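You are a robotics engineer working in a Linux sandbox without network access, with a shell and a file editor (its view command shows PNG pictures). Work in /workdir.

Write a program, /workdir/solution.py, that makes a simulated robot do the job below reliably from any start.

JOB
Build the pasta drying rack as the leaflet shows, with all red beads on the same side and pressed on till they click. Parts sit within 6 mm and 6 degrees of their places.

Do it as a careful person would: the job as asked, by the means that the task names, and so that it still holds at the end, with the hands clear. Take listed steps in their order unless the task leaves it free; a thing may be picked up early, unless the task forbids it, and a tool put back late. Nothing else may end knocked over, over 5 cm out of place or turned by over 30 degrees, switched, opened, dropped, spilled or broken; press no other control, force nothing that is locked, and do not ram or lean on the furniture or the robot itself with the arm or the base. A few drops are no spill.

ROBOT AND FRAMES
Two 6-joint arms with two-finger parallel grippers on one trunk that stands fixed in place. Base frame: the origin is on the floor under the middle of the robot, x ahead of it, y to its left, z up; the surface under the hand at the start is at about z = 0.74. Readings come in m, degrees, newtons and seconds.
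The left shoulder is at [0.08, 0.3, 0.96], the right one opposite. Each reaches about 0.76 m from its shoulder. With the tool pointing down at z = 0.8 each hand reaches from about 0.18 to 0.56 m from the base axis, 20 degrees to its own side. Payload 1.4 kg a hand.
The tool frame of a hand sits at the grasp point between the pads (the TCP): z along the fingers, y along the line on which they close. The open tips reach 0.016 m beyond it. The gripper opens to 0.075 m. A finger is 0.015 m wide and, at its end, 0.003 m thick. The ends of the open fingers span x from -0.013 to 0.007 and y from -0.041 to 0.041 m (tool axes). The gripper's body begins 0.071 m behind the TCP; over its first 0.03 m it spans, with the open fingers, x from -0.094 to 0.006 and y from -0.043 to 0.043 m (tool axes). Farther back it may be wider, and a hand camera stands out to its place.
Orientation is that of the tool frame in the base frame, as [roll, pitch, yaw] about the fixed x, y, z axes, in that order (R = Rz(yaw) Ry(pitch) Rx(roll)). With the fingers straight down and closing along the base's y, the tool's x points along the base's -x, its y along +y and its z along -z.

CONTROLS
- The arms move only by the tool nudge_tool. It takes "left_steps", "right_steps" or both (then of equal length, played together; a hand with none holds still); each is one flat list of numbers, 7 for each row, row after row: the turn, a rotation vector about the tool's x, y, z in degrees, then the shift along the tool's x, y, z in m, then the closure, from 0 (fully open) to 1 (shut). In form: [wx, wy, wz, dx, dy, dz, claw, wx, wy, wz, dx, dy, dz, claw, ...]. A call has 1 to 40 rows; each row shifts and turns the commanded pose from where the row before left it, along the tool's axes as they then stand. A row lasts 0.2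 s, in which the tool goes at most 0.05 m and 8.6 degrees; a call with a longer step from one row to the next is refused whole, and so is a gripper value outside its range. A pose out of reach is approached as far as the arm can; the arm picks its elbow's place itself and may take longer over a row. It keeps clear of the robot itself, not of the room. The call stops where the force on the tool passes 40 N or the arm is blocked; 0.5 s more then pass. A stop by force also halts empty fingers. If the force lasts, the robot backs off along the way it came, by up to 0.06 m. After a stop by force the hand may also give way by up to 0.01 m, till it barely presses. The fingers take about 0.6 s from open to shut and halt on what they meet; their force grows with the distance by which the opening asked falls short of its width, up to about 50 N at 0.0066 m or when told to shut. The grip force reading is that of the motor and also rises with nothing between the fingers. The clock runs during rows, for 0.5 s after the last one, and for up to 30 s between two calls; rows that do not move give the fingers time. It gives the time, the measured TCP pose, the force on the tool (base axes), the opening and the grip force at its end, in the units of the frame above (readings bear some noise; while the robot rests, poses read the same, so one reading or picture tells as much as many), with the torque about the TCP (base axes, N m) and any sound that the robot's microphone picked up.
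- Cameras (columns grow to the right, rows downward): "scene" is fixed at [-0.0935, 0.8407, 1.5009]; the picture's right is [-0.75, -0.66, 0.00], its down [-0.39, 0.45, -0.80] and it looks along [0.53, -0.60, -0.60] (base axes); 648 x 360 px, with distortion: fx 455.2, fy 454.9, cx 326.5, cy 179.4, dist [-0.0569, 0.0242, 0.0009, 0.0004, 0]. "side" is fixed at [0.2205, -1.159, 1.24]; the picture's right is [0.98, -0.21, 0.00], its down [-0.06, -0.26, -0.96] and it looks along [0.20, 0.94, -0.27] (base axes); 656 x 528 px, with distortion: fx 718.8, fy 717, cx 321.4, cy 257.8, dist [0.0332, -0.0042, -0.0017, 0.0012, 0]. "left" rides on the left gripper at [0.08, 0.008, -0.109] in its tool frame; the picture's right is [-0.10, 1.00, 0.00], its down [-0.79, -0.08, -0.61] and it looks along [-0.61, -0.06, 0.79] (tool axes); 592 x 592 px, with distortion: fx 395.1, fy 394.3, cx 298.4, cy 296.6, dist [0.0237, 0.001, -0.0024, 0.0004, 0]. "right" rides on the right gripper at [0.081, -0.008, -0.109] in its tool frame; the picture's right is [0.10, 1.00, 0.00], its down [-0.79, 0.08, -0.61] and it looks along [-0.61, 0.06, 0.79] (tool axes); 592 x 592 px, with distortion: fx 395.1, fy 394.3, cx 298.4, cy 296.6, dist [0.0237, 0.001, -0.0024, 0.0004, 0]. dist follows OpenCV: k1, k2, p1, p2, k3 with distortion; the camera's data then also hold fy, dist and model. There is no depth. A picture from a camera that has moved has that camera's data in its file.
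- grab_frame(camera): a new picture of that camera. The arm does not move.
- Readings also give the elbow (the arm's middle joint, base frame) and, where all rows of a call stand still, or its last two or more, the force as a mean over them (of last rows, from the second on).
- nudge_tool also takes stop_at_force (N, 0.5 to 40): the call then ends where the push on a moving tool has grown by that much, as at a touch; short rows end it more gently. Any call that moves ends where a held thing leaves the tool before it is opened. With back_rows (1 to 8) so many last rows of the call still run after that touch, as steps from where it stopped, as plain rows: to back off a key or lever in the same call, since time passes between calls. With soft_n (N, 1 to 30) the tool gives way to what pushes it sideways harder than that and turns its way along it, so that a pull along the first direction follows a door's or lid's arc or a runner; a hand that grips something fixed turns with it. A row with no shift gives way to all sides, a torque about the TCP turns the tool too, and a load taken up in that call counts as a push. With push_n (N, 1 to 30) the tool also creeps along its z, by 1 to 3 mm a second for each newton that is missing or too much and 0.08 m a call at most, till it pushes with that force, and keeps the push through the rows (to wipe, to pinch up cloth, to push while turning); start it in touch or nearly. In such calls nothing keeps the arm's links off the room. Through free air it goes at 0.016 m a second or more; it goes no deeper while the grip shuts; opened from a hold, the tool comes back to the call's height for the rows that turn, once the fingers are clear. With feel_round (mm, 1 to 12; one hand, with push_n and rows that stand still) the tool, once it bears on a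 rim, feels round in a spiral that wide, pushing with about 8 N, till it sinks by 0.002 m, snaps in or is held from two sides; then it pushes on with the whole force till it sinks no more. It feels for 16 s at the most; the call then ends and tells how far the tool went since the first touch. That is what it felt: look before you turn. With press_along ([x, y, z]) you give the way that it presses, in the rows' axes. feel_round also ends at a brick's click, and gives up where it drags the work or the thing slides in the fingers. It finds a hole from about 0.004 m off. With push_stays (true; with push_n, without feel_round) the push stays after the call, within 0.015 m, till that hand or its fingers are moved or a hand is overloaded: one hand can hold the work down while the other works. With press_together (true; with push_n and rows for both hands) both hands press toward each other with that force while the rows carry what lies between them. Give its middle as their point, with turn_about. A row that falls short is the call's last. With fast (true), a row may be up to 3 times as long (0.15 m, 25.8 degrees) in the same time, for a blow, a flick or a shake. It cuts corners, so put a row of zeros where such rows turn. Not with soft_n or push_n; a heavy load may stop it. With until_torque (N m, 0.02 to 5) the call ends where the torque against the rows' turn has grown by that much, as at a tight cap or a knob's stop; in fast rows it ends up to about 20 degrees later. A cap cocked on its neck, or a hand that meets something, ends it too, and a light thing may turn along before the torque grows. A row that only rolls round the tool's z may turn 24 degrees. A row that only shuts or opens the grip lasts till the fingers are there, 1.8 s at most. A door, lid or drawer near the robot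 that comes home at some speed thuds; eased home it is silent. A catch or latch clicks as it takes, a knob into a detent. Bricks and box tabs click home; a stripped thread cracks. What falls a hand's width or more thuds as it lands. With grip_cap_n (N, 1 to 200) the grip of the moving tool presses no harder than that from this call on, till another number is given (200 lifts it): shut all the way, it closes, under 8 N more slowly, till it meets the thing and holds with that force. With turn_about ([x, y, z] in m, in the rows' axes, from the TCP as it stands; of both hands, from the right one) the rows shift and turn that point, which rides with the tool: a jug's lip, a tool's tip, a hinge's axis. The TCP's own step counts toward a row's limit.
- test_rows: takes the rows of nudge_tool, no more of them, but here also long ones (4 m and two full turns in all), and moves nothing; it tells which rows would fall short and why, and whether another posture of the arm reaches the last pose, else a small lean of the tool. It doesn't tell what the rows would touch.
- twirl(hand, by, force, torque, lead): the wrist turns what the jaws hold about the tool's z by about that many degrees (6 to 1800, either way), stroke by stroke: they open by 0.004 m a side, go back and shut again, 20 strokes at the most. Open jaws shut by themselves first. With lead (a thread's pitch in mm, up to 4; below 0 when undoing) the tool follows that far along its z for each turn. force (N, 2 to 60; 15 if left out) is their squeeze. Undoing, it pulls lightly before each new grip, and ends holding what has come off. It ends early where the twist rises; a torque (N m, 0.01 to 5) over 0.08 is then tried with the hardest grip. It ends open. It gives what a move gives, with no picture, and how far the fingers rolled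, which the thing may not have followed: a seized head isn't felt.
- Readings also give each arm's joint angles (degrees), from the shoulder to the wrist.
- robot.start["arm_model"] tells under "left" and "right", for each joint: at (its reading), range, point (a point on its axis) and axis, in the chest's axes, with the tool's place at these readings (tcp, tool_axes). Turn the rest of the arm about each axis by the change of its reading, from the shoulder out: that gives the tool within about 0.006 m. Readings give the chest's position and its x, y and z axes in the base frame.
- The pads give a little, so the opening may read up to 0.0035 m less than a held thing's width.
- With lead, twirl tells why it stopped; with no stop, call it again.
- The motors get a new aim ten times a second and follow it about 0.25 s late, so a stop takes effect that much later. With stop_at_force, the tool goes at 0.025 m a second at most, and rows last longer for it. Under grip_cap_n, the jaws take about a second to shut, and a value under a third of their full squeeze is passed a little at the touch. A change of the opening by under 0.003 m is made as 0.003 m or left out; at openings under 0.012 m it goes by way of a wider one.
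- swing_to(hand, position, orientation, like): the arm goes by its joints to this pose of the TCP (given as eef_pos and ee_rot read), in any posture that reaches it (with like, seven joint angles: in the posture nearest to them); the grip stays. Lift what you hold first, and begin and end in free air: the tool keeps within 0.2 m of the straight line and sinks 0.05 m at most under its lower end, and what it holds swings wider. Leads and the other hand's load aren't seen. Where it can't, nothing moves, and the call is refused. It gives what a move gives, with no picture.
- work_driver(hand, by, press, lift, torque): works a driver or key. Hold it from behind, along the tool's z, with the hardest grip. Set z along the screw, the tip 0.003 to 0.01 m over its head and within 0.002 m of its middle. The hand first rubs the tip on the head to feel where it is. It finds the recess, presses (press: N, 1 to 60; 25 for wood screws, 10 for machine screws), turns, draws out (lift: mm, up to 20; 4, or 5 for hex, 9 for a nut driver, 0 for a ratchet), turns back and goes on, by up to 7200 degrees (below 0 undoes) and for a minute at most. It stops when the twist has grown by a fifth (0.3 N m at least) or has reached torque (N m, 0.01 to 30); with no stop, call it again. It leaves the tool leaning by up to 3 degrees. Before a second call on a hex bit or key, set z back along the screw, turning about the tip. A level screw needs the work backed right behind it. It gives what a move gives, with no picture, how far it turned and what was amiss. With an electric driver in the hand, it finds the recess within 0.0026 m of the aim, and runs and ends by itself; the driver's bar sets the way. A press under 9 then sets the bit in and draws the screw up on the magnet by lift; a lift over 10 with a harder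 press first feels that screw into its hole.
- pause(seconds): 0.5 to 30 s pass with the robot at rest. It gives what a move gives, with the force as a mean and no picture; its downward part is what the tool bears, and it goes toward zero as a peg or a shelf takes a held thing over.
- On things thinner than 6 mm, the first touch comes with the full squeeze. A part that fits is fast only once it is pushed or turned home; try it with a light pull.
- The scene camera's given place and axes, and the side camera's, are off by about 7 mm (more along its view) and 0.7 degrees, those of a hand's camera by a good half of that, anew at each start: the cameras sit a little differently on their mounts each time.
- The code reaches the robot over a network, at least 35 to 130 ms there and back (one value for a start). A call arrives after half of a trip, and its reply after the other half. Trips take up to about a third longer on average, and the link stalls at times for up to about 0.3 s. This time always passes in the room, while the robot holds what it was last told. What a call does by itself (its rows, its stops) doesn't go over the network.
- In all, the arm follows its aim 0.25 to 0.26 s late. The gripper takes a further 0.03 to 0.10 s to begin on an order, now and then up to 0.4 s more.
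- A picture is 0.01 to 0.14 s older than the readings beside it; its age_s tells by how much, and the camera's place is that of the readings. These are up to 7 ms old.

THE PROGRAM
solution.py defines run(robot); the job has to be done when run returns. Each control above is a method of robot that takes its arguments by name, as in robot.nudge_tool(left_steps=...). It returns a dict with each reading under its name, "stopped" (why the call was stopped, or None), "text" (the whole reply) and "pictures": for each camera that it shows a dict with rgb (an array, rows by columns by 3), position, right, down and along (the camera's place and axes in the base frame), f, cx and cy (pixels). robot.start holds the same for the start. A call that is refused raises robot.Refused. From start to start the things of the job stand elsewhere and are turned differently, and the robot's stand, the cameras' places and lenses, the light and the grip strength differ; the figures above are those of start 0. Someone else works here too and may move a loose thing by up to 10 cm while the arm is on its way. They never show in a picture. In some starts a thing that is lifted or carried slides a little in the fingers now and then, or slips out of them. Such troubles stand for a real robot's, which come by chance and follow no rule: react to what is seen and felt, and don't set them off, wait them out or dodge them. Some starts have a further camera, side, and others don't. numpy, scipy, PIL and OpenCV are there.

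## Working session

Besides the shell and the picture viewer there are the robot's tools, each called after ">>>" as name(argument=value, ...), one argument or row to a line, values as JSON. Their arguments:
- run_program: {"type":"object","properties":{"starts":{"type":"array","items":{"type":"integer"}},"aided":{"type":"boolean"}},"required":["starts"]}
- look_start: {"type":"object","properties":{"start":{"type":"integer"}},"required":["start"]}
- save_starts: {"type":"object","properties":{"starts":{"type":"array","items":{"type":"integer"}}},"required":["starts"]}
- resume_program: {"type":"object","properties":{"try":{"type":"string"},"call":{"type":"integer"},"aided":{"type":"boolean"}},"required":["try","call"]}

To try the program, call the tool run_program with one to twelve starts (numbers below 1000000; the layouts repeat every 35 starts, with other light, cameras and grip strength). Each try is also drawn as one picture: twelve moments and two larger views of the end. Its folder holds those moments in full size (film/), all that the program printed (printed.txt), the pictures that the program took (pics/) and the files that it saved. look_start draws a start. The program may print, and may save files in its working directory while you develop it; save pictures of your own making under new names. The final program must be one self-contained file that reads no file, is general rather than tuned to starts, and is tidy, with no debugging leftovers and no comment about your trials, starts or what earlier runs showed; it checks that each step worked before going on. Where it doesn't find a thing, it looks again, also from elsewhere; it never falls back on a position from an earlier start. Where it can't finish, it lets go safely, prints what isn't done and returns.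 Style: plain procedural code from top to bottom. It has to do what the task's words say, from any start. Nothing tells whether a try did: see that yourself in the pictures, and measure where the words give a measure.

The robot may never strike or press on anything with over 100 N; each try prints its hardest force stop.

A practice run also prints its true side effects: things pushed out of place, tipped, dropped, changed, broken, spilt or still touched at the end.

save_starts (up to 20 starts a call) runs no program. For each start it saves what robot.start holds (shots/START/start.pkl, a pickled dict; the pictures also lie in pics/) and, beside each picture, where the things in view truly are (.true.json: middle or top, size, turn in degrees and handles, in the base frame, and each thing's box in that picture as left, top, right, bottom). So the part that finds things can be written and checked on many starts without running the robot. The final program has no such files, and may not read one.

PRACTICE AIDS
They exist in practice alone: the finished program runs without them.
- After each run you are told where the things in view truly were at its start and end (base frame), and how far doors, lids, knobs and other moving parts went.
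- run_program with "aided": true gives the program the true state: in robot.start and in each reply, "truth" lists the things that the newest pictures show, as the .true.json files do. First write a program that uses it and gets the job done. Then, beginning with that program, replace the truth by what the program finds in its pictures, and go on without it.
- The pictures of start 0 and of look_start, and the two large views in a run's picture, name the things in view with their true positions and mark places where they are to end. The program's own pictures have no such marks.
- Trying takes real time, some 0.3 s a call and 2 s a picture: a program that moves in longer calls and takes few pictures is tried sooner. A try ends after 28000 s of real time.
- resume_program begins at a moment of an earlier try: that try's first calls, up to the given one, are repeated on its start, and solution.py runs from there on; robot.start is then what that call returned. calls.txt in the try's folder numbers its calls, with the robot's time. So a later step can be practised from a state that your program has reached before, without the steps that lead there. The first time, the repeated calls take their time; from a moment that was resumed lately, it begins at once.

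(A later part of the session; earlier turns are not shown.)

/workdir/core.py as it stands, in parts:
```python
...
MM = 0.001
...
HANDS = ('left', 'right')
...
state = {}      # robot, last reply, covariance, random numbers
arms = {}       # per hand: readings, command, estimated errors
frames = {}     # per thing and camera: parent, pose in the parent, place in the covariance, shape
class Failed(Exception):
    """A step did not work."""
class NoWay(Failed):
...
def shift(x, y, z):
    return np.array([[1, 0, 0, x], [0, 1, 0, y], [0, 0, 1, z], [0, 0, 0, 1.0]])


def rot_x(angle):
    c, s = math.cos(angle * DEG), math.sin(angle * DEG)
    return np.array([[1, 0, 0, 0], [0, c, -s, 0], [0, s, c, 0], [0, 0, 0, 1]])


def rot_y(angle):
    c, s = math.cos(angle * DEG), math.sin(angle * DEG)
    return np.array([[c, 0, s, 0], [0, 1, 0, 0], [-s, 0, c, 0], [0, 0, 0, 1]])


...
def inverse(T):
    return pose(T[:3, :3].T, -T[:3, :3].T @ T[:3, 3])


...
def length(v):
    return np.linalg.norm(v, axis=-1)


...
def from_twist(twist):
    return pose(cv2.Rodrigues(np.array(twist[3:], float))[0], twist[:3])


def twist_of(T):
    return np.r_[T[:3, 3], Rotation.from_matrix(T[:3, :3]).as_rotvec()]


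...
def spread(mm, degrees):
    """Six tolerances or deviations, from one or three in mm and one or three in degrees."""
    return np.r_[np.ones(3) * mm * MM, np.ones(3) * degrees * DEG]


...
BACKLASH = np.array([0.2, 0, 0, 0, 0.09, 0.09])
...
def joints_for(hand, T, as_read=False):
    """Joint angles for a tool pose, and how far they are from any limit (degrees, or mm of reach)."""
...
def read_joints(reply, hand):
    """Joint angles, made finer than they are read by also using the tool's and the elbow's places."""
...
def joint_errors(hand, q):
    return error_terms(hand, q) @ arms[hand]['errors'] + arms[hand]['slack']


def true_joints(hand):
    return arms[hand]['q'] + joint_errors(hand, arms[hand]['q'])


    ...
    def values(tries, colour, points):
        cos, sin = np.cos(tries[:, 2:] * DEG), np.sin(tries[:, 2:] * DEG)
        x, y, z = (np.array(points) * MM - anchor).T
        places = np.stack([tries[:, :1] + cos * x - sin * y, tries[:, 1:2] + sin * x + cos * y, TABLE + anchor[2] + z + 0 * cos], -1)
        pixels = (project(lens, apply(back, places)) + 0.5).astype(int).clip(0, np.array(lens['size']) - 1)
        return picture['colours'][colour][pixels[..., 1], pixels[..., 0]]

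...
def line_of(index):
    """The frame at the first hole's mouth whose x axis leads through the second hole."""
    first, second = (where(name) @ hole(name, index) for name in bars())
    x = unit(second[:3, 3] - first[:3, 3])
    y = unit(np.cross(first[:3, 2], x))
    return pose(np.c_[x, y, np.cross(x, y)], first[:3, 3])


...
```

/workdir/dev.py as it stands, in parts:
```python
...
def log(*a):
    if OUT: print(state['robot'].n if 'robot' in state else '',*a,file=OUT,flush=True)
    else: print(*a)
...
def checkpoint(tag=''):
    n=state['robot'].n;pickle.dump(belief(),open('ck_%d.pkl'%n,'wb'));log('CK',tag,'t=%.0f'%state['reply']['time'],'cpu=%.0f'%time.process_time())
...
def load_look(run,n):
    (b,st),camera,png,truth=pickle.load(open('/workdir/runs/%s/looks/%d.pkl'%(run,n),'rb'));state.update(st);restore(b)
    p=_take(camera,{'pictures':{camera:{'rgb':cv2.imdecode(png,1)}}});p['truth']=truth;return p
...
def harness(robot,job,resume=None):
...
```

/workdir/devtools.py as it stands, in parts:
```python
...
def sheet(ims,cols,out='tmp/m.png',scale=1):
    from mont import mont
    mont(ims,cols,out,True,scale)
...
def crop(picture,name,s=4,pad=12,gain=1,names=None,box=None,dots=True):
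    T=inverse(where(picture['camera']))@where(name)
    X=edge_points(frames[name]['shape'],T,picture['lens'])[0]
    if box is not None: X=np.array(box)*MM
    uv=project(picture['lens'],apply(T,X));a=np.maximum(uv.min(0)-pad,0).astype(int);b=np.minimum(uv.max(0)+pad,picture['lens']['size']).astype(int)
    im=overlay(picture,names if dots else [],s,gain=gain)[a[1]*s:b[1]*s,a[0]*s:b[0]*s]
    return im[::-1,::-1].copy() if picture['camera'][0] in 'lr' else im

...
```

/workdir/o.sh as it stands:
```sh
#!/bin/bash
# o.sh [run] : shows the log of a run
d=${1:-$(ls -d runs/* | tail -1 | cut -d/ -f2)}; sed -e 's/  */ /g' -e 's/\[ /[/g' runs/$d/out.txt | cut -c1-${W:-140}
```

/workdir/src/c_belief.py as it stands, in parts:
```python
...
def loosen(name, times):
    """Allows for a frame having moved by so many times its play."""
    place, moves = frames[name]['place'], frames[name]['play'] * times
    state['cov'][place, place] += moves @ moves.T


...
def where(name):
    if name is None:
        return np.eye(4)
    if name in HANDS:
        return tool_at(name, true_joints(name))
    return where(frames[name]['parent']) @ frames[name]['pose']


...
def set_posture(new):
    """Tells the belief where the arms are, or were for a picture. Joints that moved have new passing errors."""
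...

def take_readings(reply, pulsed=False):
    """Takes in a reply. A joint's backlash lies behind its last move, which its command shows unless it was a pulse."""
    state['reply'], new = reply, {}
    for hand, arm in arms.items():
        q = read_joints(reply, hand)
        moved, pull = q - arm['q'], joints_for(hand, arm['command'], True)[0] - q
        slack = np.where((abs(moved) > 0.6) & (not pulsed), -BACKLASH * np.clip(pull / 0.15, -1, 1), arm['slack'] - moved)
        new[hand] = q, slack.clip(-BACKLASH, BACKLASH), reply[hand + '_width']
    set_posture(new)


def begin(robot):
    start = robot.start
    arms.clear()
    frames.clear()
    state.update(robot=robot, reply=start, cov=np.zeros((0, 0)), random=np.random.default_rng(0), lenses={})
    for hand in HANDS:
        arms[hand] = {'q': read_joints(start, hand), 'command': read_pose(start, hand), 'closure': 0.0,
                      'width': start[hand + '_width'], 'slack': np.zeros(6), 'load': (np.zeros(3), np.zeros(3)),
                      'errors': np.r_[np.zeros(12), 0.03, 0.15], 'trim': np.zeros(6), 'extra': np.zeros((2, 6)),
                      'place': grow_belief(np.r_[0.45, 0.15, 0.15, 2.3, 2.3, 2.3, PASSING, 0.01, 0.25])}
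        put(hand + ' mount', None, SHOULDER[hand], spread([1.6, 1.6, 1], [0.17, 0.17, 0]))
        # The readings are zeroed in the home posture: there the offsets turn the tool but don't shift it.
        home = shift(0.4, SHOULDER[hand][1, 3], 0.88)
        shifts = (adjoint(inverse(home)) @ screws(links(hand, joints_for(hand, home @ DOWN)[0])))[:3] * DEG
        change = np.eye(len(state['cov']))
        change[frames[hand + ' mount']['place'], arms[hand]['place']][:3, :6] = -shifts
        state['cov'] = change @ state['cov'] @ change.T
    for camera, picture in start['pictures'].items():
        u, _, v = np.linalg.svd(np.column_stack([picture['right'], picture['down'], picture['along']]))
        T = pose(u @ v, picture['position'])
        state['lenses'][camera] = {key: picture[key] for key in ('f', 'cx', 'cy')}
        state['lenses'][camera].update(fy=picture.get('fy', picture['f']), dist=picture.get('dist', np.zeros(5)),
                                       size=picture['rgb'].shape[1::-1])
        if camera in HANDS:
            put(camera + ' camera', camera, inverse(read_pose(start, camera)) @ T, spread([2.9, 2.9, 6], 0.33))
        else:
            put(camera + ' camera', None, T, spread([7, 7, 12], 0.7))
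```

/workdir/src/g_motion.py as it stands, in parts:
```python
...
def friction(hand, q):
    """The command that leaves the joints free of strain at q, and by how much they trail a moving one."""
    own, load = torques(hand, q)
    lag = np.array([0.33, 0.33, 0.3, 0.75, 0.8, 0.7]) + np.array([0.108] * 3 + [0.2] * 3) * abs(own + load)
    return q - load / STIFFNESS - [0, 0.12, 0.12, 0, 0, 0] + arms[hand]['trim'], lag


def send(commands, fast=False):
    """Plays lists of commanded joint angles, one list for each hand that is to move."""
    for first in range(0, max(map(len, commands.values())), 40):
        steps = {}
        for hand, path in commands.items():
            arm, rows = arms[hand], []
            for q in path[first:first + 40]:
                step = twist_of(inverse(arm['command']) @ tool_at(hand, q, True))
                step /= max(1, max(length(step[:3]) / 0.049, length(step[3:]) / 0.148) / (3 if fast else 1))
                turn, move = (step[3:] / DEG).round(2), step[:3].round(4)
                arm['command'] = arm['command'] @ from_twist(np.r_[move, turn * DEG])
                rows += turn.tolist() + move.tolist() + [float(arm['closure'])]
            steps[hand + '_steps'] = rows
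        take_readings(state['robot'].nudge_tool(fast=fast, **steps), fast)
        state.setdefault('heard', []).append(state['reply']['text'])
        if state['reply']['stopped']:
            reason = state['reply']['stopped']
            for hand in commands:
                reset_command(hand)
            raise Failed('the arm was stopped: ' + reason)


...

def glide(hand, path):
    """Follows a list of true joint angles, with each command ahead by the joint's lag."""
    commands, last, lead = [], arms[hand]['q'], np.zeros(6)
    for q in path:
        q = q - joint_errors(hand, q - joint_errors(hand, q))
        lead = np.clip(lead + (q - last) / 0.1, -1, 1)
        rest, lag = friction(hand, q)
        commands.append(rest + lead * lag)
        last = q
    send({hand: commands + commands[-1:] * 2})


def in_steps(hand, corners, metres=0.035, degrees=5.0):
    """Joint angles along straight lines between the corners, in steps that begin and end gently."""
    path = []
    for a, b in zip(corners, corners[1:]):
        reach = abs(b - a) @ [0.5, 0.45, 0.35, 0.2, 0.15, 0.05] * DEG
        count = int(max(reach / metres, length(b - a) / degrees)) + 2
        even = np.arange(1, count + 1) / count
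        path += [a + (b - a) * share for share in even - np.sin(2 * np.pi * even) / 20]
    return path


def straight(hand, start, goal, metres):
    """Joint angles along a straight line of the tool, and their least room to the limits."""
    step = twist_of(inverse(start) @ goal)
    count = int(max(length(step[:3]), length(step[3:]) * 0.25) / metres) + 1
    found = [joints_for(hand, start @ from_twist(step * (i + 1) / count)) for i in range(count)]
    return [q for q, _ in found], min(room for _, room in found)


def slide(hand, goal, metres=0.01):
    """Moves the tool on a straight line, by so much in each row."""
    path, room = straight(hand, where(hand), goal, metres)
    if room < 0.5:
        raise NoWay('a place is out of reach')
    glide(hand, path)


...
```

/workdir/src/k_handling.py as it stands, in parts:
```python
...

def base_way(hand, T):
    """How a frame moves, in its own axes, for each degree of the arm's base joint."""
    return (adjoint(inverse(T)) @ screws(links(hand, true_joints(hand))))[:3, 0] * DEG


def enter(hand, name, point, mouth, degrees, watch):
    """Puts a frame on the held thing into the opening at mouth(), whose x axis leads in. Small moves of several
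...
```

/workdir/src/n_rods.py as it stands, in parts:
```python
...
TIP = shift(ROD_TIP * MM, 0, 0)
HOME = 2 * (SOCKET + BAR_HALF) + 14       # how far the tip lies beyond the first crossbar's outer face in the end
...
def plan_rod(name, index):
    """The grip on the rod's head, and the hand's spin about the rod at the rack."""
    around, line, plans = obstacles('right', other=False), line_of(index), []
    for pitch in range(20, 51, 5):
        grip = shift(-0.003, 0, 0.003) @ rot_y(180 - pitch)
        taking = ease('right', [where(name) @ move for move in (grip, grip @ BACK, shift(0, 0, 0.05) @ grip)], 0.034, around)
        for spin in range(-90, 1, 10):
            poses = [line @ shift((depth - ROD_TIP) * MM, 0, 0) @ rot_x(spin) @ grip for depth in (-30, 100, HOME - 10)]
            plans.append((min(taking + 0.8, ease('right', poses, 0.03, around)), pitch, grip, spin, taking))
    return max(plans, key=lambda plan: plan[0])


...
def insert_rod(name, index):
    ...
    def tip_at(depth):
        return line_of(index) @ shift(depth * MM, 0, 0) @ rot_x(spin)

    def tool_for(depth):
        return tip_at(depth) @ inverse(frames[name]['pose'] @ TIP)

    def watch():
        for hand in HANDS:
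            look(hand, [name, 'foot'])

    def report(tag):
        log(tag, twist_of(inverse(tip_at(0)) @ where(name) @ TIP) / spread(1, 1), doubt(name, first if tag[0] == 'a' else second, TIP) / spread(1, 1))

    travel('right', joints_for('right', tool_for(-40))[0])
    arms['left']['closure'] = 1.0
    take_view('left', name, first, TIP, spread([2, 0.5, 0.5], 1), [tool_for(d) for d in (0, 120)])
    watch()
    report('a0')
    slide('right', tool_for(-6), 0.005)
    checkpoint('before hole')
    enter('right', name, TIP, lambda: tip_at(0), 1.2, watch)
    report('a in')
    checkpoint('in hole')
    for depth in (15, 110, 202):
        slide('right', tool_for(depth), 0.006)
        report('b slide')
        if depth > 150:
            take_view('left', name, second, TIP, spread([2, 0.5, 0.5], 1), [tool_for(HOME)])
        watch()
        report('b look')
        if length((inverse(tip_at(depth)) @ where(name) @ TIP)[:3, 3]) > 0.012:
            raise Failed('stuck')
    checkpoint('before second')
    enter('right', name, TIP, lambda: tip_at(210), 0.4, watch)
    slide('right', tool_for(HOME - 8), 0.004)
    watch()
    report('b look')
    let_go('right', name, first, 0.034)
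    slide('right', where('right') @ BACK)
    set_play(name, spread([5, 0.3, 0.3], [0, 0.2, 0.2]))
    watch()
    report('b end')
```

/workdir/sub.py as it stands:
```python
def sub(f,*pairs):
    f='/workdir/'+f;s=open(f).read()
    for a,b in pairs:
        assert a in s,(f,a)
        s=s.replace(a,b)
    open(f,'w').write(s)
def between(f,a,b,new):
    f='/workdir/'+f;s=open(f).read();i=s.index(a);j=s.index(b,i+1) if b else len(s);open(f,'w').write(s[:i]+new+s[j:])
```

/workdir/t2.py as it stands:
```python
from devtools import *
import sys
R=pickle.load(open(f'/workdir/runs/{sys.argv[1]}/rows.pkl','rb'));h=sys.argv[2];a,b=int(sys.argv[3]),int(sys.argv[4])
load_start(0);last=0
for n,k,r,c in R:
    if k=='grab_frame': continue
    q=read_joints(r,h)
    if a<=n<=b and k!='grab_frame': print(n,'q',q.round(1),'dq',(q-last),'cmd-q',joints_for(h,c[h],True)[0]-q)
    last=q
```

View /workdir/start0/pics/000_scene.png

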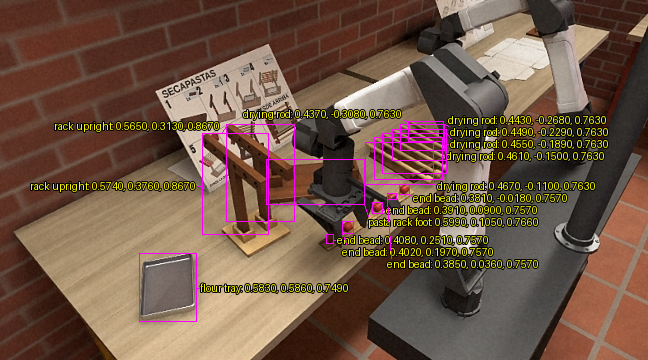

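```bash
cd /workdir && ./o.sh 024_start26 | grep -v "  look\| look " | sed -n 1,90p; ls runs/024_start26 runs/024_start26/film
```

```text
138 plan 1.5714324116421061 35 -40
147 width 0.0213 [-0.37 0.68 -0.72 -0.47 -0.34 0.02] [-0.34 0.65 -0.71 -0.46 -0.34 0.01]
154 a0 [-39.36 -2.35 -18.23 -0.76 4.26 0.34] [0.8 0.35 0.58 1.61 0.16 0.12]
155 CK before hole t=381 cpu=10
157 align [-8.1 3.7 2.7 0.3 0.4 -0.4]
160 align [-1.2 0.6 -1.6 1.6 0.7 -0.9]
167 align [-0.4 0.8 -1.2 1.7 0.7 -0.8]
172 align [0.8 -0.2 0.2 1.9 0.3 -0.9]
173 pushed [1. 0.49 0.4 ] [3. 1.1 1.5 1.9 -0.1 -0.4]
175 seen [2.5 1. 0.8 2. 0. -0.4]
175 a in [2.49 1.01 0.85 1.96 0.05 -0.4 ] [0.59 0.37 0.74 1.27 0.19 0.11]
175 CK in hole t=398 cpu=14
176 b slide [16.7 0.46 0.73 0.22 -0.28 -0.07] [1.14 0.89 1.16 1.28 0.25 0.16]
179 b slide [110.03 2.7 -0.53 0.33 0.19 0.17] [1.12 1.03 1.31 1.24 0.26 0.16]
182 b slide [199.99 0.96 -0.71 0.02 0.14 -0.11] [1.1 1.2 1.41 1.18 0.25 0.16]
184 CK before second t=412 cpu=19
186 align [-6.6 9.1 6.3 0.1 0.1 -0.2]
193 align [-0.4 1.1 -0.1 -1.2 0.5 -0.6]
199 align [1.5 0.6 0.3 -2.4 -0. -0.1]
200 pushed [1. 0.81 0.66] [2.8 2.2 1.8 -2.4 -0.4 0.3]
202 seen [3.4 2.8 1.6 -2.4 -0.2 0.3]
205 align [-1.6 6.6 6.2 -0.3 -0.6 0.5]
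209 align [1.5 -0.2 -1.7 -1.6 0.7 -0.1]
216 align [0.1 1.1 0.4 -1.1 0.1 -0. ]
222 align [0.9 0.7 -0.5 -0.9 0.3 -0.2]
225 align [1.1 0.4 -0.2 -1. 0.3 -0.2]
226 pushed [1. 0.8 0.66] [1.1 1. 0. -1. 0.1 0. ]
228 seen [0.1 1.3 1.1 -1. -0.3 0.3]
231 align [1.2 2.5 2.8 -0.4 -0.4 0.2]
235 align [-0.8 1.1 1.3 -0.9 0.3 -0.3]
239 align [0.4 0.1 -0.8 -1.2 0.7 -0.3]
243 align [1.2 0.3 0.6 -1.1 0.3 -0.2]
244 pushed [1. 0.82 0.68] [2.7 2.1 2.4 -1.1 0. 0.2]
246 seen [2.2 1.1 1.2 -1.1 -0. 0.3]
249 align [0.4 3.4 3.5 -0.8 -0.2 0.2]
254 align [1. 0.5 0.9 -1.5 0.3 -0.2]
259 align [1.2 0.3 0.5 -1.5 0.4 -0.3]
260 pushed [1. 0.82 0.68] [0.8 0.7 0.9 -1.5 0.2 -0.1]
262 seen [-0.3 -0.4 0.4 -1.6 0.1 -0.1]
265 align [-1.3 4.9 6.8 -0.4 -0.5 0.2]
271 align [1.3 1.4 0.2 -2.3 0.3 0.2]
275 align [1.3 -0.2 0.4 -2. 0.3 -0.3]
276 pushed [1. 0.82 0.67] [1.6 0.6 1.1 -2. 0. 0. ]
278 seen [0.3 -0.6 0.3 -2. 0.1 -0.1]
281 align [0.1 5.3 5.8 -0.5 -0.3 0.4]
285 align [-0.4 0.5 -0.4 -1.3 -0.2 -0.1]
286 pushed [1. 0.81 0.67] [2.9 0.9 2. -1.5 -0.7 0.4]
288 seen [1.4 1. 0.3 -1.5 -0.5 0.5]
289 FAILED the rod 5 does not go in ['insert_rod', 'enter']
289 CK end t=523 cpu=50
runs/024_start26:
calls.txt
ck_155.pkl
ck_175.pkl
ck_184.pkl
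ck_289.pkl
film
film.png
looks
out.txt
pics
printed.txt
rows.pkl
solution.py

runs/024_start26/film:
00_197s.png
01_209s.png
02_251s.png
03_268s.png
04_299s.png
05_326s.png
06_363s.png
07_384s.png
08_429s.png
09_453s.png
10_505s.png
11_523s.png
```

```bash
cd /workdir && cat > t.py <<'E'
from dev import *
ims=[]
for n in (201,227,245,261,277,287):
    p=load_look('024_start26',n)
    print(n,p['camera'])
    im=crop(p,'rod 5',s=5,pad=4,gain=1.6,box=[(235,-14,-14),(235,14,14),(275,14,-14),(275,-14,14),(275,14,14),(235,-14,14)],dots=False)
    ims.append(cv2.resize(im,(330,330)))
sheet(ims,3)
E
python t.py
```

```text
201 left camera
227 left camera
245 left camera
261 left camera
277 left camera
287 left camera
```

View /workdir/tmp/m.png

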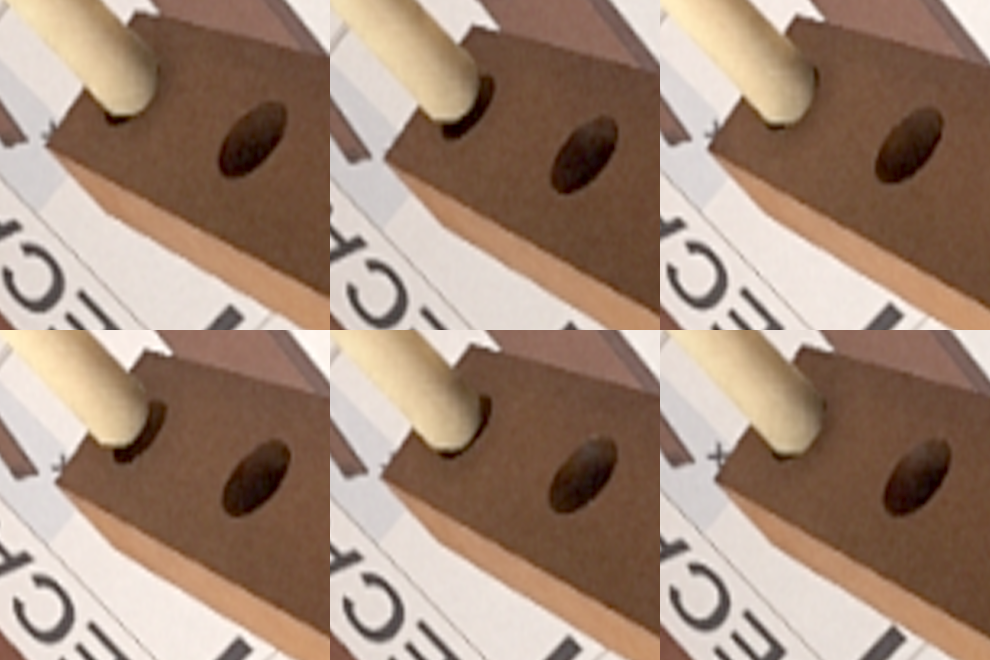

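```bash
cd /workdir && cat > solution.py <<'E'
import sys
sys.path.insert(0,'/workdir')
from dev import *
def job():
    name='rod 5';h='right'
    L=line_of(0)@rot_x(-40)
    tf=lambda d,y=0,z=0:L@shift(d*MM,y*MM,z*MM)@inverse(frames[name]['pose']@TIP)
    for sp in (0.002,0.005,0.012):
        for back in (15,35):
            out=[];dq=[]
            for i,(d,y,z) in enumerate([(-8,0,0),(-8,0,0),(-10,0,0),(-12,0,0),(-8,1,0),(-8,0,1),(-9,-1,-1)]):
                arms[h]['trim']=np.zeros(6)
                p1=straight(h,where(h),tf(-8-back,y,z),0.01)[0];p2=straight(h,tf(-8-back,y,z),tf(d,y,z),sp)[0]
                glide(h,p1+p1[-1:]);glide(h,p2)
                out.append(twist_of(inverse(L)@where(name)@TIP)[:3]/MM-[d,y,z]);dq.append(true_joints(h)-p2[-1])
            out=np.array(out);dq=np.array(dq)
            log(sp,back,'mean',out.mean(0).round(1),'sd',out.std(0).round(2),'dq',dq.mean(0),'sd',dq.std(0))
    log('path',p2[-1]-p2[0],p2[-1])
def run(robot): harness(robot,job,'024_start26/ck_155.pkl')
E
ls runs/024_start26/; head -3 runs/024_start26/calls.txt
```

```text
calls.txt
ck_155.pkl
ck_175.pkl
ck_184.pkl
ck_289.pkl
film
film.png
looks
out.txt
pics
printed.txt
rows.pkl
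solution.py
1 5.1 s nudge_tool
2 5.2 s grab_frame
3 11.5 s nudge_tool
```

>>> resume_program(
  try="024_start26",
  call=155,
  aided=true,
)

```text
start 26: the program ran to its end; ended at 556 s after 86 calls; force stops 0; side effects: tallarin rod is still touched; picture: runs/025_start26/film.png
truly, at the start (base frame, m): pasta rack foot middle [0.535, 0.07, 0.766], turned -99.0 degrees; flour tray middle [0.455, 0.516, 0.749], turned 112.0 degrees; rack upright middle [0.558, 0.335, 0.867], turned -99.0 degrees; rack upright middle [0.548, 0.272, 0.867], turned -99.0 degrees; drying rod middle [0.528, -0.192, 0.763], turned -71.0 degrees; drying rod middle [0.542, -0.23, 0.763], turned -71.0 degrees; drying rod middle [0.555, -0.268, 0.763], turned -71.0 degrees; drying rod middle [0.568, -0.306, 0.763], turned -71.0 degrees; drying rod middle [0.581, -0.343, 0.763], turned -71.0 degrees; drying rod middle [0.594, -0.381, 0.763], turned -71.0 degrees; end bead middle [0.354, 0.197, 0.757], turned -179.0 degrees; end bead middle [0.355, 0.143, 0.757], turned -179.0 degrees; end bead middle [0.357, 0.089, 0.757], turned -179.0 degrees; end bead middle [0.358, 0.035, 0.757], turned -179.0 degrees; end bead middle [0.359, -0.019, 0.757], turned -179.0 degrees; end bead middle [0.362, -0.073, 0.757], turned 2.0 degrees
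truly, at the end (base frame, m): pasta rack foot middle [0.535, 0.07, 0.766], turned -99.0 degrees; flour tray middle [0.535, 0.074, 0.767], turned -98.0 degrees; rack upright middle [0.519, -0.033, 0.873], turned -99.0 degrees; rack upright middle [0.551, 0.174, 0.873], turned -99.0 degrees; drying rod middle [0.597, -0.201, 0.967], turned -9.0 degrees; drying rod middle [0.542, -0.23, 0.763], turned -71.0 degrees; drying rod middle [0.555, -0.268, 0.763], turned -71.0 degrees; drying rod middle [0.568, -0.306, 0.763], turned -71.0 degrees; drying rod middle [0.581, -0.343, 0.763], turned -71.0 degrees; drying rod middle [0.594, -0.381, 0.763], turned -71.0 degrees; end bead middle [0.354, 0.197, 0.757], turned -179.0 degrees; end bead middle [0.355, 0.143, 0.757], turned -179.0 degrees; end bead middle [0.357, 0.089, 0.757], turned -179.0 degrees; end bead middle [0.358, 0.035, 0.757], turned -179.0 degrees; end bead middle [0.359, -0.019, 0.757], turned -179.0 degrees; end bead middle [0.362, -0.073, 0.757], turned 2.0 degrees
```

```bash
cd /workdir && W=200 ./o.sh
```

```text
171 0.002 15 mean [-5. -1.7 -2.1] sd [0.36 0.73 1. ] dq [-0.6 0.18 -0.18 0.23 0.1 -0.15] sd [0.08 0.07 0.14 0.16 0.12 0.11]
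185 0.002 35 mean [-4.9 -0.1 -4.4] sd [0.22 0.48 0.72] dq [-0.49 0.27 -0.06 0.16 -0.21 -0.13] sd [0.05 0.1 0.21 0.21 0.14 0.08]
199 0.005 15 mean [-4.7 -0.8 -3. ] sd [0.29 0.48 0.75] dq [-0.54 0.23 -0.05 0.09 0.03 -0.13] sd [0.06 0.09 0.13 0.18 0.1 0.08]
213 0.005 35 mean [-4.6 -0.3 -3.7] sd [0.36 0.65 0.53] dq [-0.52 0.37 -0.22 0.28 -0.03 -0.17] sd [0.05 0.09 0.25 0.33 0.11 0.23]
227 0.012 15 mean [-3.9 -0.1 -3.1] sd [0.65 0.41 0.65] dq [-0.44 0.25 0.01 0.03 -0. -0.1 ] sd [0.08 0.12 0.27 0.28 0.12 0.16]
241 0.012 35 mean [-3.4 0.2 -2.6] sd [0.64 0.86 0.77] dq [-0.39 0.29 -0.21 0.39 0.01 -0.14] sd [0.06 0.06 0.22 0.17 0.07 0.13]
241 path [3.19 -0.76 1.46 -2.98 -1.89 3.44] [-10.77 20.62 94.95 26.95 40.65 -92.51]
241 CK end t=556 cpu=1
```

```bash
cd /workdir && python t2.py 025_start26 right 156 166 | cut -c1-200 | sed 's/q \[[^]]*\] dq/dq/' ; python t2.py 025_start26 right 228 234 | sed 's/q \[[^]]*\] dq/dq/'; python t2.py 024_start26 right 150 184 | sed 's/q \[[^]]*\] dq/dq/'
```

```text
156 dq [-10.97  19.9   95.73  23.27  41.59 -91.41] cmd-q [ 0.44  1.15  0.52 -0.8   1.28  0.54]
157 dq [0.04 0.04 0.05 0.02 0.01 0.01] cmd-q [ 0.4   1.11  0.47 -0.81  1.28  0.52]
158 dq [-1.86  0.37 -0.96  2.35  1.36 -2.68] cmd-q [-0.45  1.27 -1.48  0.93  1.39 -0.62]
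159 dq [ 1.39 -0.15  0.45 -1.73 -0.95  2.25] cmd-q [ 0.55 -1.64  0.91 -1.18 -0.69  0.6 ]
160 dq [-1.49  0.17 -0.23  1.71  0.88 -2.18] cmd-q [-0.35  1.26 -1.69  0.96  1.25 -0.7 ]
161 dq [ 1.5  -0.15 -0.12 -1.25 -0.86  1.92] cmd-q [ 0.54 -1.65  1.25 -1.64 -0.72  0.87]
162 dq [-1.45  0.21 -0.03  1.16  0.88 -2.  ] cmd-q [-0.4   1.18 -1.52  1.06  1.21 -0.63]
163 dq [ 1.1  -0.2   0.28 -1.32 -0.67  1.77] cmd-q [ 0.61 -1.6   0.87 -1.21 -0.77  0.79]
164 dq [-1.14  0.17 -0.15  1.27  0.75 -1.68] cmd-q [-0.36  1.21 -1.64  1.09  1.14 -0.7 ]
165 dq [ 0.81 -0.12 -0.15 -0.84 -0.47  1.41] cmd-q [ 0.65 -1.58  1.04 -1.37 -0.87  0.77]
166 dq [-0.77  0.11  0.08  0.77  0.4  -1.53] cmd-q [-0.41  1.1  -0.8   0.99  1.21 -0.59]
228 dq [-4.33  0.9  -2.17  5.08  2.66 -5.32] cmd-q [-0.41  1.1  -1.35  0.64  1.31 -0.75]
229 dq [ 4.45 -1.12  2.37 -4.88 -2.49  5.29] cmd-q [ 0.34 -1.7   0.64 -1.18 -0.65  0.6 ]
230 dq [-4.53  1.38 -2.82  5.26  2.67 -5.7 ] cmd-q [-0.32  0.82 -0.87  0.24  1.13 -0.32]
231 dq [ 4.47 -1.19  2.17 -4.87 -2.71  5.7 ] cmd-q [ 0.41 -1.87  1.29 -1.56 -0.62  0.6 ]
232 dq [-4.36  0.89 -1.79  4.53  2.47 -5.2 ] cmd-q [-0.45  1.13 -1.25  0.59  1.37 -0.84]
233 dq [ 4.19 -0.95  1.98 -4.42 -2.31  4.73] cmd-q [ 0.29 -1.76  0.98 -1.4  -0.6   0.77]
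234 dq [-4.2   1.04 -2.07  4.49  2.31 -4.83] cmd-q [-0.42  1.04 -1.16  0.53  1.36 -0.71]
150 dq [-22.46   9.29 -44.11  32.81  32.09 -87.02] cmd-q [-0.46 -1.63 -0.9  -1.34 -0.72 -0.65]
151 dq [-0.12 -0.18 -0.11 -0.5  -0.13 -0.02] cmd-q [-0.34 -1.45 -0.78 -0.85 -0.6  -0.63]
152 dq [-0.01 -0.04 -0.01 -0.   -0.01  0.01] cmd-q [-0.33 -1.4  -0.78 -0.84 -0.59 -0.64]
155 dq [ 2.83  0.21  1.2  -2.13  2.13  3.36] cmd-q [ 0.42  1.12  0.76 -1.41  1.29  0.56]
158 dq [ 1.09 -0.06 -0.01  0.02 -0.86  1.76] cmd-q [ 0.37 -0.13 -0.18 -0.12  0.96  0.62]
161 dq [-0.04 -0.01 -0.   -0.03  0.17 -0.05] cmd-q [ 0.05 -0.2  -0.17 -0.07  0.02  0.03]
162 dq [-0.05  0.01 -0.01  0.01  0.47 -0.16] cmd-q [ 0.1  -0.2  -0.18 -0.1  -0.23  0.15]
163 dq [ 0.05 -0.02  0.01  0.02  0.02 -0.02] cmd-q [-0.   -0.17 -0.19 -0.13  0.19  0.03]
164 dq [ 0.    0.01 -0.04  0.04 -0.18 -0.01] cmd-q [ 0.05 -0.21 -0.14 -0.14  0.33  0.01]
165 dq [-0.01 -0.    0.   -0.03 -0.42  0.01] cmd-q [ 0.06 -0.19 -0.19 -0.07  0.58 -0.02]
168 dq [-0.07  0.   -0.01  0.01  0.19  0.1 ] cmd-q [ 0.12 -0.19 -0.16 -0.12  0.05 -0.12]
169 dq [ 0.08  0.01 -0.03 -0.03  0.12  0.3 ] cmd-q [-0.03 -0.21 -0.16 -0.05  0.14 -0.31]
170 dq [ 0.06 -0.    0.01  0.01  0.04 -0.21] cmd-q [-0.01 -0.19 -0.2  -0.1   0.26  0.14]
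173 dq [ 0.61 -0.02  0.01  0.01  0.02  0.  ] cmd-q [ 0.48 -0.17 -0.2  -0.1   0.29 -0.09]
176 dq [ 1.84 -0.44  1.83 -4.11 -1.02  1.58] cmd-q [ 0.31 -1.63  0.78 -0.98 -0.6   0.28]
179 dq [13.18  1.61 -1.2  -6.58 -9.48 11.21] cmd-q [ 0.31  1.22 -1.26 -1.55 -0.23  0.65]
182 dq [11.32  6.13 -7.74 -2.33 -8.72  8.49] cmd-q [ 0.52  1.57 -1.89 -0.34 -0.45  0.56]
```

```bash
cd /workdir && cat > t.py <<'E'
from sub import *
between('src/c_belief.py','def take_readings','def begin','''def take_readings(reply):
    """Takes in a reply. A joint's backlash lies behind its last move, which after a long sweep its command shows."""
    state['reply'], new = reply, {}
    for hand, arm in arms.items():
        q = read_joints(reply, hand)
        pull = joints_for(hand, arm['command'], True)[0] - q
        slack = np.where(arm.pop('swept', 0), -BACKLASH * np.clip(pull / 0.15, -1, 1), arm['slack'] - (q - arm['q']))
        new[hand] = q, slack.clip(-BACKLASH, BACKLASH), reply[hand + '_width']
    set_posture(new)


''')
sub('src/g_motion.py',("take_readings(state['robot'].nudge_tool(fast=fast, **steps), fast)","take_readings(state['robot'].nudge_tool(fast=fast, **steps))"))
between('src/g_motion.py','def glide','def in_steps','''def leading(hand, path):
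    """The commands for a list of true joint angles, each ahead by the joint's lag and backlash."""
    arm, commands, last, lead = arms[hand], [], true_joints(hand), np.zeros(6)
    slack = arm['slack']
    for q in path:
        lead = np.clip(lead + (q - last) / 0.1, -1, 1)
        slack = np.clip(slack - BACKLASH * (q - last) / 0.1, -BACKLASH, BACKLASH)
        rest, lag = friction(hand, q - joint_errors(hand, q - joint_errors(hand, q)) + arm['slack'] - slack)
        commands.append(rest + lead * lag)
        last = q
    arm['swept'] = np.ptp([true_joints(hand)] + path, axis=0) > 0.6
    return commands + commands[-1:] * 2


def glide(hand, path):
    send({hand: leading(hand, path)})


''')
sub('src/g_motion.py',("""        steps = {}
        for hand, path in commands.items():
            arm, rows = arms[hand], []
""","""        steps = {}
        for hand, path in commands.items():
            arm, rows = arms[hand], []
            arm['swept'] = swept[hand]
"""),("""    for first in range(0, max(map(len, commands.values())), 40):""","""    swept = {hand: arms[hand].pop('swept', 0) for hand in commands}
    for first in range(0, max(map(len, commands.values())), 40):"""))
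between('src/k_handling.py','def base_way',None,'''def enter(hand, name, point, mouth, watch):
    """Puts a frame on the held thing into the opening at mouth(), whose x axis leads in. Joints that start from
    rest jerk, so it takes a run-up. Runs that end short of the opening show how to correct the aim."""
    aim, gains = np.zeros(6), iter([0.9, 0.6, 0.5] + [0.35] * 99)

    def run_to(depth):
        start, near, end = (mouth() @ shift(x * MM, 0, 0) @ from_twist(aim) @ inverse(frames[name]['pose'] @ point)
                            for x in (-25, -10, depth))
        path = straight(hand, where(hand), start, 0.008)[0]
        glide(hand, path + path[-1:] + straight(hand, start, near, 0.005)[0] + straight(hand, near, end, 0.003)[0])
        return twist_of(inverse(mouth() @ shift(depth * MM, 0, 0)) @ where(name) @ point)

    for attempt in range(10):
        for rehearsal in range(2 if attempt else 4):
            miss = run_to(-3)
            log('  rehearsal', (miss / spread(1, 1)).round(1))
            aim = np.clip(aim - next(gains) * miss, -spread(5, 1), spread(5, 1))
            if not attempt and rehearsal == 2:
                watch(0)
                log('  seen', (twist_of(inverse(mouth()) @ where(name) @ point) / spread(1, 1)).round(1))
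        miss = run_to(8)
        log('  pushed', (miss / spread(1, 1)).round(1))
        watch(1)
        miss = twist_of(inverse(mouth()) @ where(name) @ point)
        log('  seen', (miss / spread(1, 1)).round(1))
        if miss[0] > 3.5 * MM and length(miss[1:3]) < 2.5 * MM:
            return
    raise Failed('the %s does not go in' % name)


''')
sub('src/n_rods.py',("grip = shift(-0.003, 0, 0.003) @ rot_y(180 - pitch)","grip = shift(-0.0055, 0, 0.004) @ rot_y(180 - pitch)"),
("""    def watch():
        for hand in HANDS:
""","""    def watch(pushed=0):
        for thing, times in ((name, 0.2), ('foot', 0.4), (first, 1), (second, 1)):
            loosen(thing, times * pushed)
        for hand in HANDS:
"""),
("""    slide('right', tool_for(-6), 0.005)
    checkpoint('before hole')
    enter('right', name, TIP, lambda: tip_at(0), 1.2, watch)""","""    checkpoint('before hole')
    enter('right', name, TIP, lambda: tip_at(0), watch)"""),
("for depth in (15, 110, 202):","for depth in (100, 190):"),
("        watch()\n        report('b look')\n        if","        watch(0.5)\n        report('b look')\n        if"),
("enter('right', name, TIP, lambda: tip_at(210), 0.4, watch)\n    slide('right', tool_for(HOME - 8), 0.004)\n    watch()","enter('right', name, TIP, lambda: tip_at(210), watch)\n    slide('right', tool_for(HOME), 0.004)\n    watch(1)"),
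)
E
python t.py && ./build.sh && cat > solution.py <<'E'
import sys
sys.path.insert(0,'/workdir')
from dev import *
def job():
    for i in range(3):
        core.insert_rod('rod %d'%(5-i),i);checkpoint('rod')
def run(robot): harness(robot,job,'023_start26/ck_136.pkl')
E
```

```text
(no output)
```

>>> resume_program(
  try="023_start26",
  call=136,
  aided=true,
)

```text
start 26: the program ran to its end; ended at 634 s after 143 calls; force stops 0; side effects: none; picture: runs/026_start26/film.png
truly, at the start (base frame, m): pasta rack foot middle [0.535, 0.07, 0.766], turned -99.0 degrees; flour tray middle [0.455, 0.516, 0.749], turned 112.0 degrees; rack upright middle [0.558, 0.335, 0.867], turned -99.0 degrees; rack upright middle [0.548, 0.272, 0.867], turned -99.0 degrees; drying rod middle [0.528, -0.192, 0.763], turned -71.0 degrees; drying rod middle [0.542, -0.23, 0.763], turned -71.0 degrees; drying rod middle [0.555, -0.268, 0.763], turned -71.0 degrees; drying rod middle [0.568, -0.306, 0.763], turned -71.0 degrees; drying rod middle [0.581, -0.343, 0.763], turned -71.0 degrees; drying rod middle [0.594, -0.381, 0.763], turned -71.0 degrees; end bead middle [0.354, 0.197, 0.757], turned -179.0 degrees; end bead middle [0.355, 0.143, 0.757], turned -179.0 degrees; end bead middle [0.357, 0.089, 0.757], turned -179.0 degrees; end bead middle [0.358, 0.035, 0.757], turned -179.0 degrees; end bead middle [0.359, -0.019, 0.757], turned -179.0 degrees; end bead middle [0.362, -0.073, 0.757], turned 2.0 degrees
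truly, at the end (base frame, m): pasta rack foot middle [0.535, 0.07, 0.766], turned -99.0 degrees; flour tray middle [0.535, 0.074, 0.767], turned -98.0 degrees; rack upright middle [0.521, -0.034, 0.873], turned -99.0 degrees; rack upright middle [0.551, 0.174, 0.873], turned -99.0 degrees; drying rod middle [0.635, 0.046, 0.971], turned -8.0 degrees; drying rod middle [0.596, 0.054, 0.972], turned -8.0 degrees; drying rod middle [0.556, 0.052, 0.972], turned -7.0 degrees; drying rod middle [0.568, -0.306, 0.763], turned -71.0 degrees; drying rod middle [0.581, -0.343, 0.763], turned -71.0 degrees; drying rod middle [0.594, -0.381, 0.763], turned -71.0 degrees; end bead middle [0.354, 0.197, 0.757], turned -179.0 degrees; end bead middle [0.355, 0.143, 0.757], turned -179.0 degrees; end bead middle [0.357, 0.089, 0.757], turned -179.0 degrees; end bead middle [0.358, 0.035, 0.757], turned -179.0 degrees; end bead middle [0.359, -0.019, 0.757], turned -179.0 degrees; end bead middle [0.362, -0.073, 0.757], turned 2.0 degrees
```

```bash
cd /workdir && ./o.sh | grep -v "[0-9] look " | grep -v "slide\|CK" | cut -c1-90
```

```text
138 plan 1.8735443426938483 35 -40
147 width 0.0215 [0.09 0.2 -0.24 -0.52 -0.38 0.03] [-0.06 0.16 -0.23 -0.52 -0.4 0.02]
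154 a0 [-42.93 0.22 -11.25 -0.04 2.66 0.33] [0.69 0.38 0.61 1.53 0.16 0.12]
155 rehearsal [-1.9 1.5 -3.9 0.8 0.4 -0.2]
156 rehearsal [-0.1 -1.1 0.1 -0.3 -0.1 -0. ]
157 rehearsal [-0.4 -0.2 -0.1 -0.3 0.1 0. ]
159 seen [-1. 1. -2.4 0.3 0.3 0.1]
160 rehearsal [0.5 2.1 0.4 0.2 -0.1 0.3]
161 pushed [-0.6 -0.7 0.8 -0.1 -0.2 -0.2]
163 seen [4.1 -0.6 -0.4 0.2 -0.2 -0.2]
163 a in [4.08 -0.59 -0.35 0.24 -0.23 -0.21] [0.65 0.39 0.81 1.5 0.23 0.16]
166 b look [100.38 1.35 1.07 0.45 -0.48 0.36] [1.49 0.9 1.22 1.43 0.4 0.37]
170 b look [188.42 -1.59 -3.38 -0.03 0.89 -0.55] [0.63 0.46 0.63 1.36 0.24 0.17]
171 rehearsal [-3.1 -0.1 -1.9 0.2 0.3 -0.3]
172 rehearsal [0.2 -0.1 -2. 0. 0.2 -0.1]
173 rehearsal [0.1 1.6 -1. 0. 0.1 0.2]
175 seen [-2.8 1.3 -0.9 -0.1 0.1 0.2]
176 rehearsal [0.2 -0.1 0.8 -0. -0. 0.1]
177 pushed [0.3 0.1 -0.5 -0. 0. -0. ]
179 seen [8.8 -0.2 -1. -0. 0.2 -0.1]
182 b look [236.76 -0.49 -1.42 0.06 0.17 -0.14] [0.67 0.44 0.84 1.23 0.3 0.2 ]
186 b end [234.94 -0.07 -1.3 0.02 0.15 -0.08] [0.78 0.42 1.03 1.21 0.31 0.19]
186 plan 1.684452793114649 45 -50
194 width 0.0213 [-0.58 0.55 -1.06 -0.33 -0.2 -0. ] [-0.7 0.51 -1.04 -0.34 -0.19 0. ]
200 a0 [-40.94 -0.79 -2.3 0. 0.35 -0.18] [0.45 0.3 0.6 1.32 0.17 0.11]
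201 rehearsal [-2.2 0.8 -3.1 0.4 0.5 -0.1]
202 rehearsal [0.7 -0.2 -0.4 0.1 0. -0.1]
203 rehearsal [-0. -0.1 0.3 -0. -0.1 0. ]
205 seen [-3.4 0.5 -1.2 0. 0.2 -0. ]
206 rehearsal [0.3 -0.4 0.4 0. -0.1 -0.3]
207 pushed [0.5 -0.8 0.6 -0. -0.1 -0.1]
209 seen [5.1 0.2 0.3 -0.1 0.3 -0.3]
209 a in [5.11 0.18 0.28 -0.12 0.26 -0.29] [0.55 0.33 0.76 1.26 0.22 0.15]
212 b look [96.68 0. -0.41 0.22 0.06 -0.21] [1.47 0.87 1.4 1.24 0.44 0.37]
216 b look [190.41 -1.19 -3.71 -0.42 1.11 -0.3 ] [0.69 0.38 0.95 1.16 0.34 0.23]
217 rehearsal [-2.1 0.4 -2.7 -0. 0.6 -0.1]
218 rehearsal [0.3 -1.5 -1.6 0. 0.1 -0.1]
219 rehearsal [-1. 0.1 0.9 0.2 -0.3 -0.1]
221 seen [-3.1 0.1 0.6 0.4 -0.4 0. ]
222 rehearsal [0. -0.4 0.3 -0.2 -0. 0.1]
223 pushed [-0.1 1.1 -0.5 -0.1 0. 0.2]
225 seen [6.2 0.9 0.3 0.1 -0.4 0.4]
228 b look [237.48 0.89 0.21 -0.2 -0.32 0.4 ] [0.76 0.7 1.63 1.01 0.46 0.28]
232 b end [237.19 0.55 -0.57 -0.2 -0.13 0.31] [0.65 0.37 0.9 1. 0.29 0.2 ]
232 plan 1.8387801222974787 35 -20
241 width 0.0215 [-0.82 -0.43 -0.35 -0.11 -0.47 0.02] [-0.77 -0.42 -0.36 -0.12 -0.45 0.01]
247 a0 [-38.61 -0.78 -0.64 0.15 0.32 -0.48] [0.85 0.41 0.93 1.48 0.26 0.17]
248 rehearsal [-2.6 -0.7 -3.1 0.4 0.3 -0.2]
249 rehearsal [0.5 -0.5 -0.2 -0.3 0.1 -0.1]
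250 rehearsal [0.3 -0.1 -0.3 0.1 0.2 -0.1]
252 seen [-4.8 0.4 -2.2 1.3 0.6 -0.2]
253 rehearsal [0.3 0.1 -1. 0.1 0.2 0. ]
254 pushed [-0.3 -0.3 0.2 -0. 0.1 0. ]
256 seen [6.8 0.5 -0. 0. 0.4 -0.4]
256 a in [6.78 0.5 -0.05 0.02 0.38 -0.37] [0.79 0.47 0.69 2.35 0.32 0.31]
259 b look [97.25 -0.03 -0.02 -0.53 0.05 -0.28] [0.8 0.93 0.88 2.14 0.31 0.38]
263 b look [191.5 -3.54 -1.68 -1.1 0.46 -0.68] [0.52 0.39 0.56 1.9 0.2 0.23]
264 rehearsal [-1.6 -1.4 -1.9 0. 0.3 -0.2]
265 rehearsal [-0.4 -1.1 -1.1 -0.1 0.1 -0.2]
266 rehearsal [0.2 -0.7 1.5 -0.2 -0.4 0. ]
268 seen [-1.5 -0.3 1.4 -0.8 -0.2 0.1]
269 rehearsal [0.1 0.5 0.2 0.2 -0. -0. ]
270 pushed [-2.6 -0.5 -0.8 0.1 0.2 -0.2]
272 seen [5.6 0.2 -0.3 -0.7 -0. 0.1]
275 b look [230.59 0.27 0.59 0.61 -0.25 0.01] [0.69 0.45 0.78 1.51 0.26 0.26]
279 b end [230.79 -0.39 0.34 0.5 -0.2 0.01] [0.7 0.41 0.99 1.46 0.27 0.22]
```

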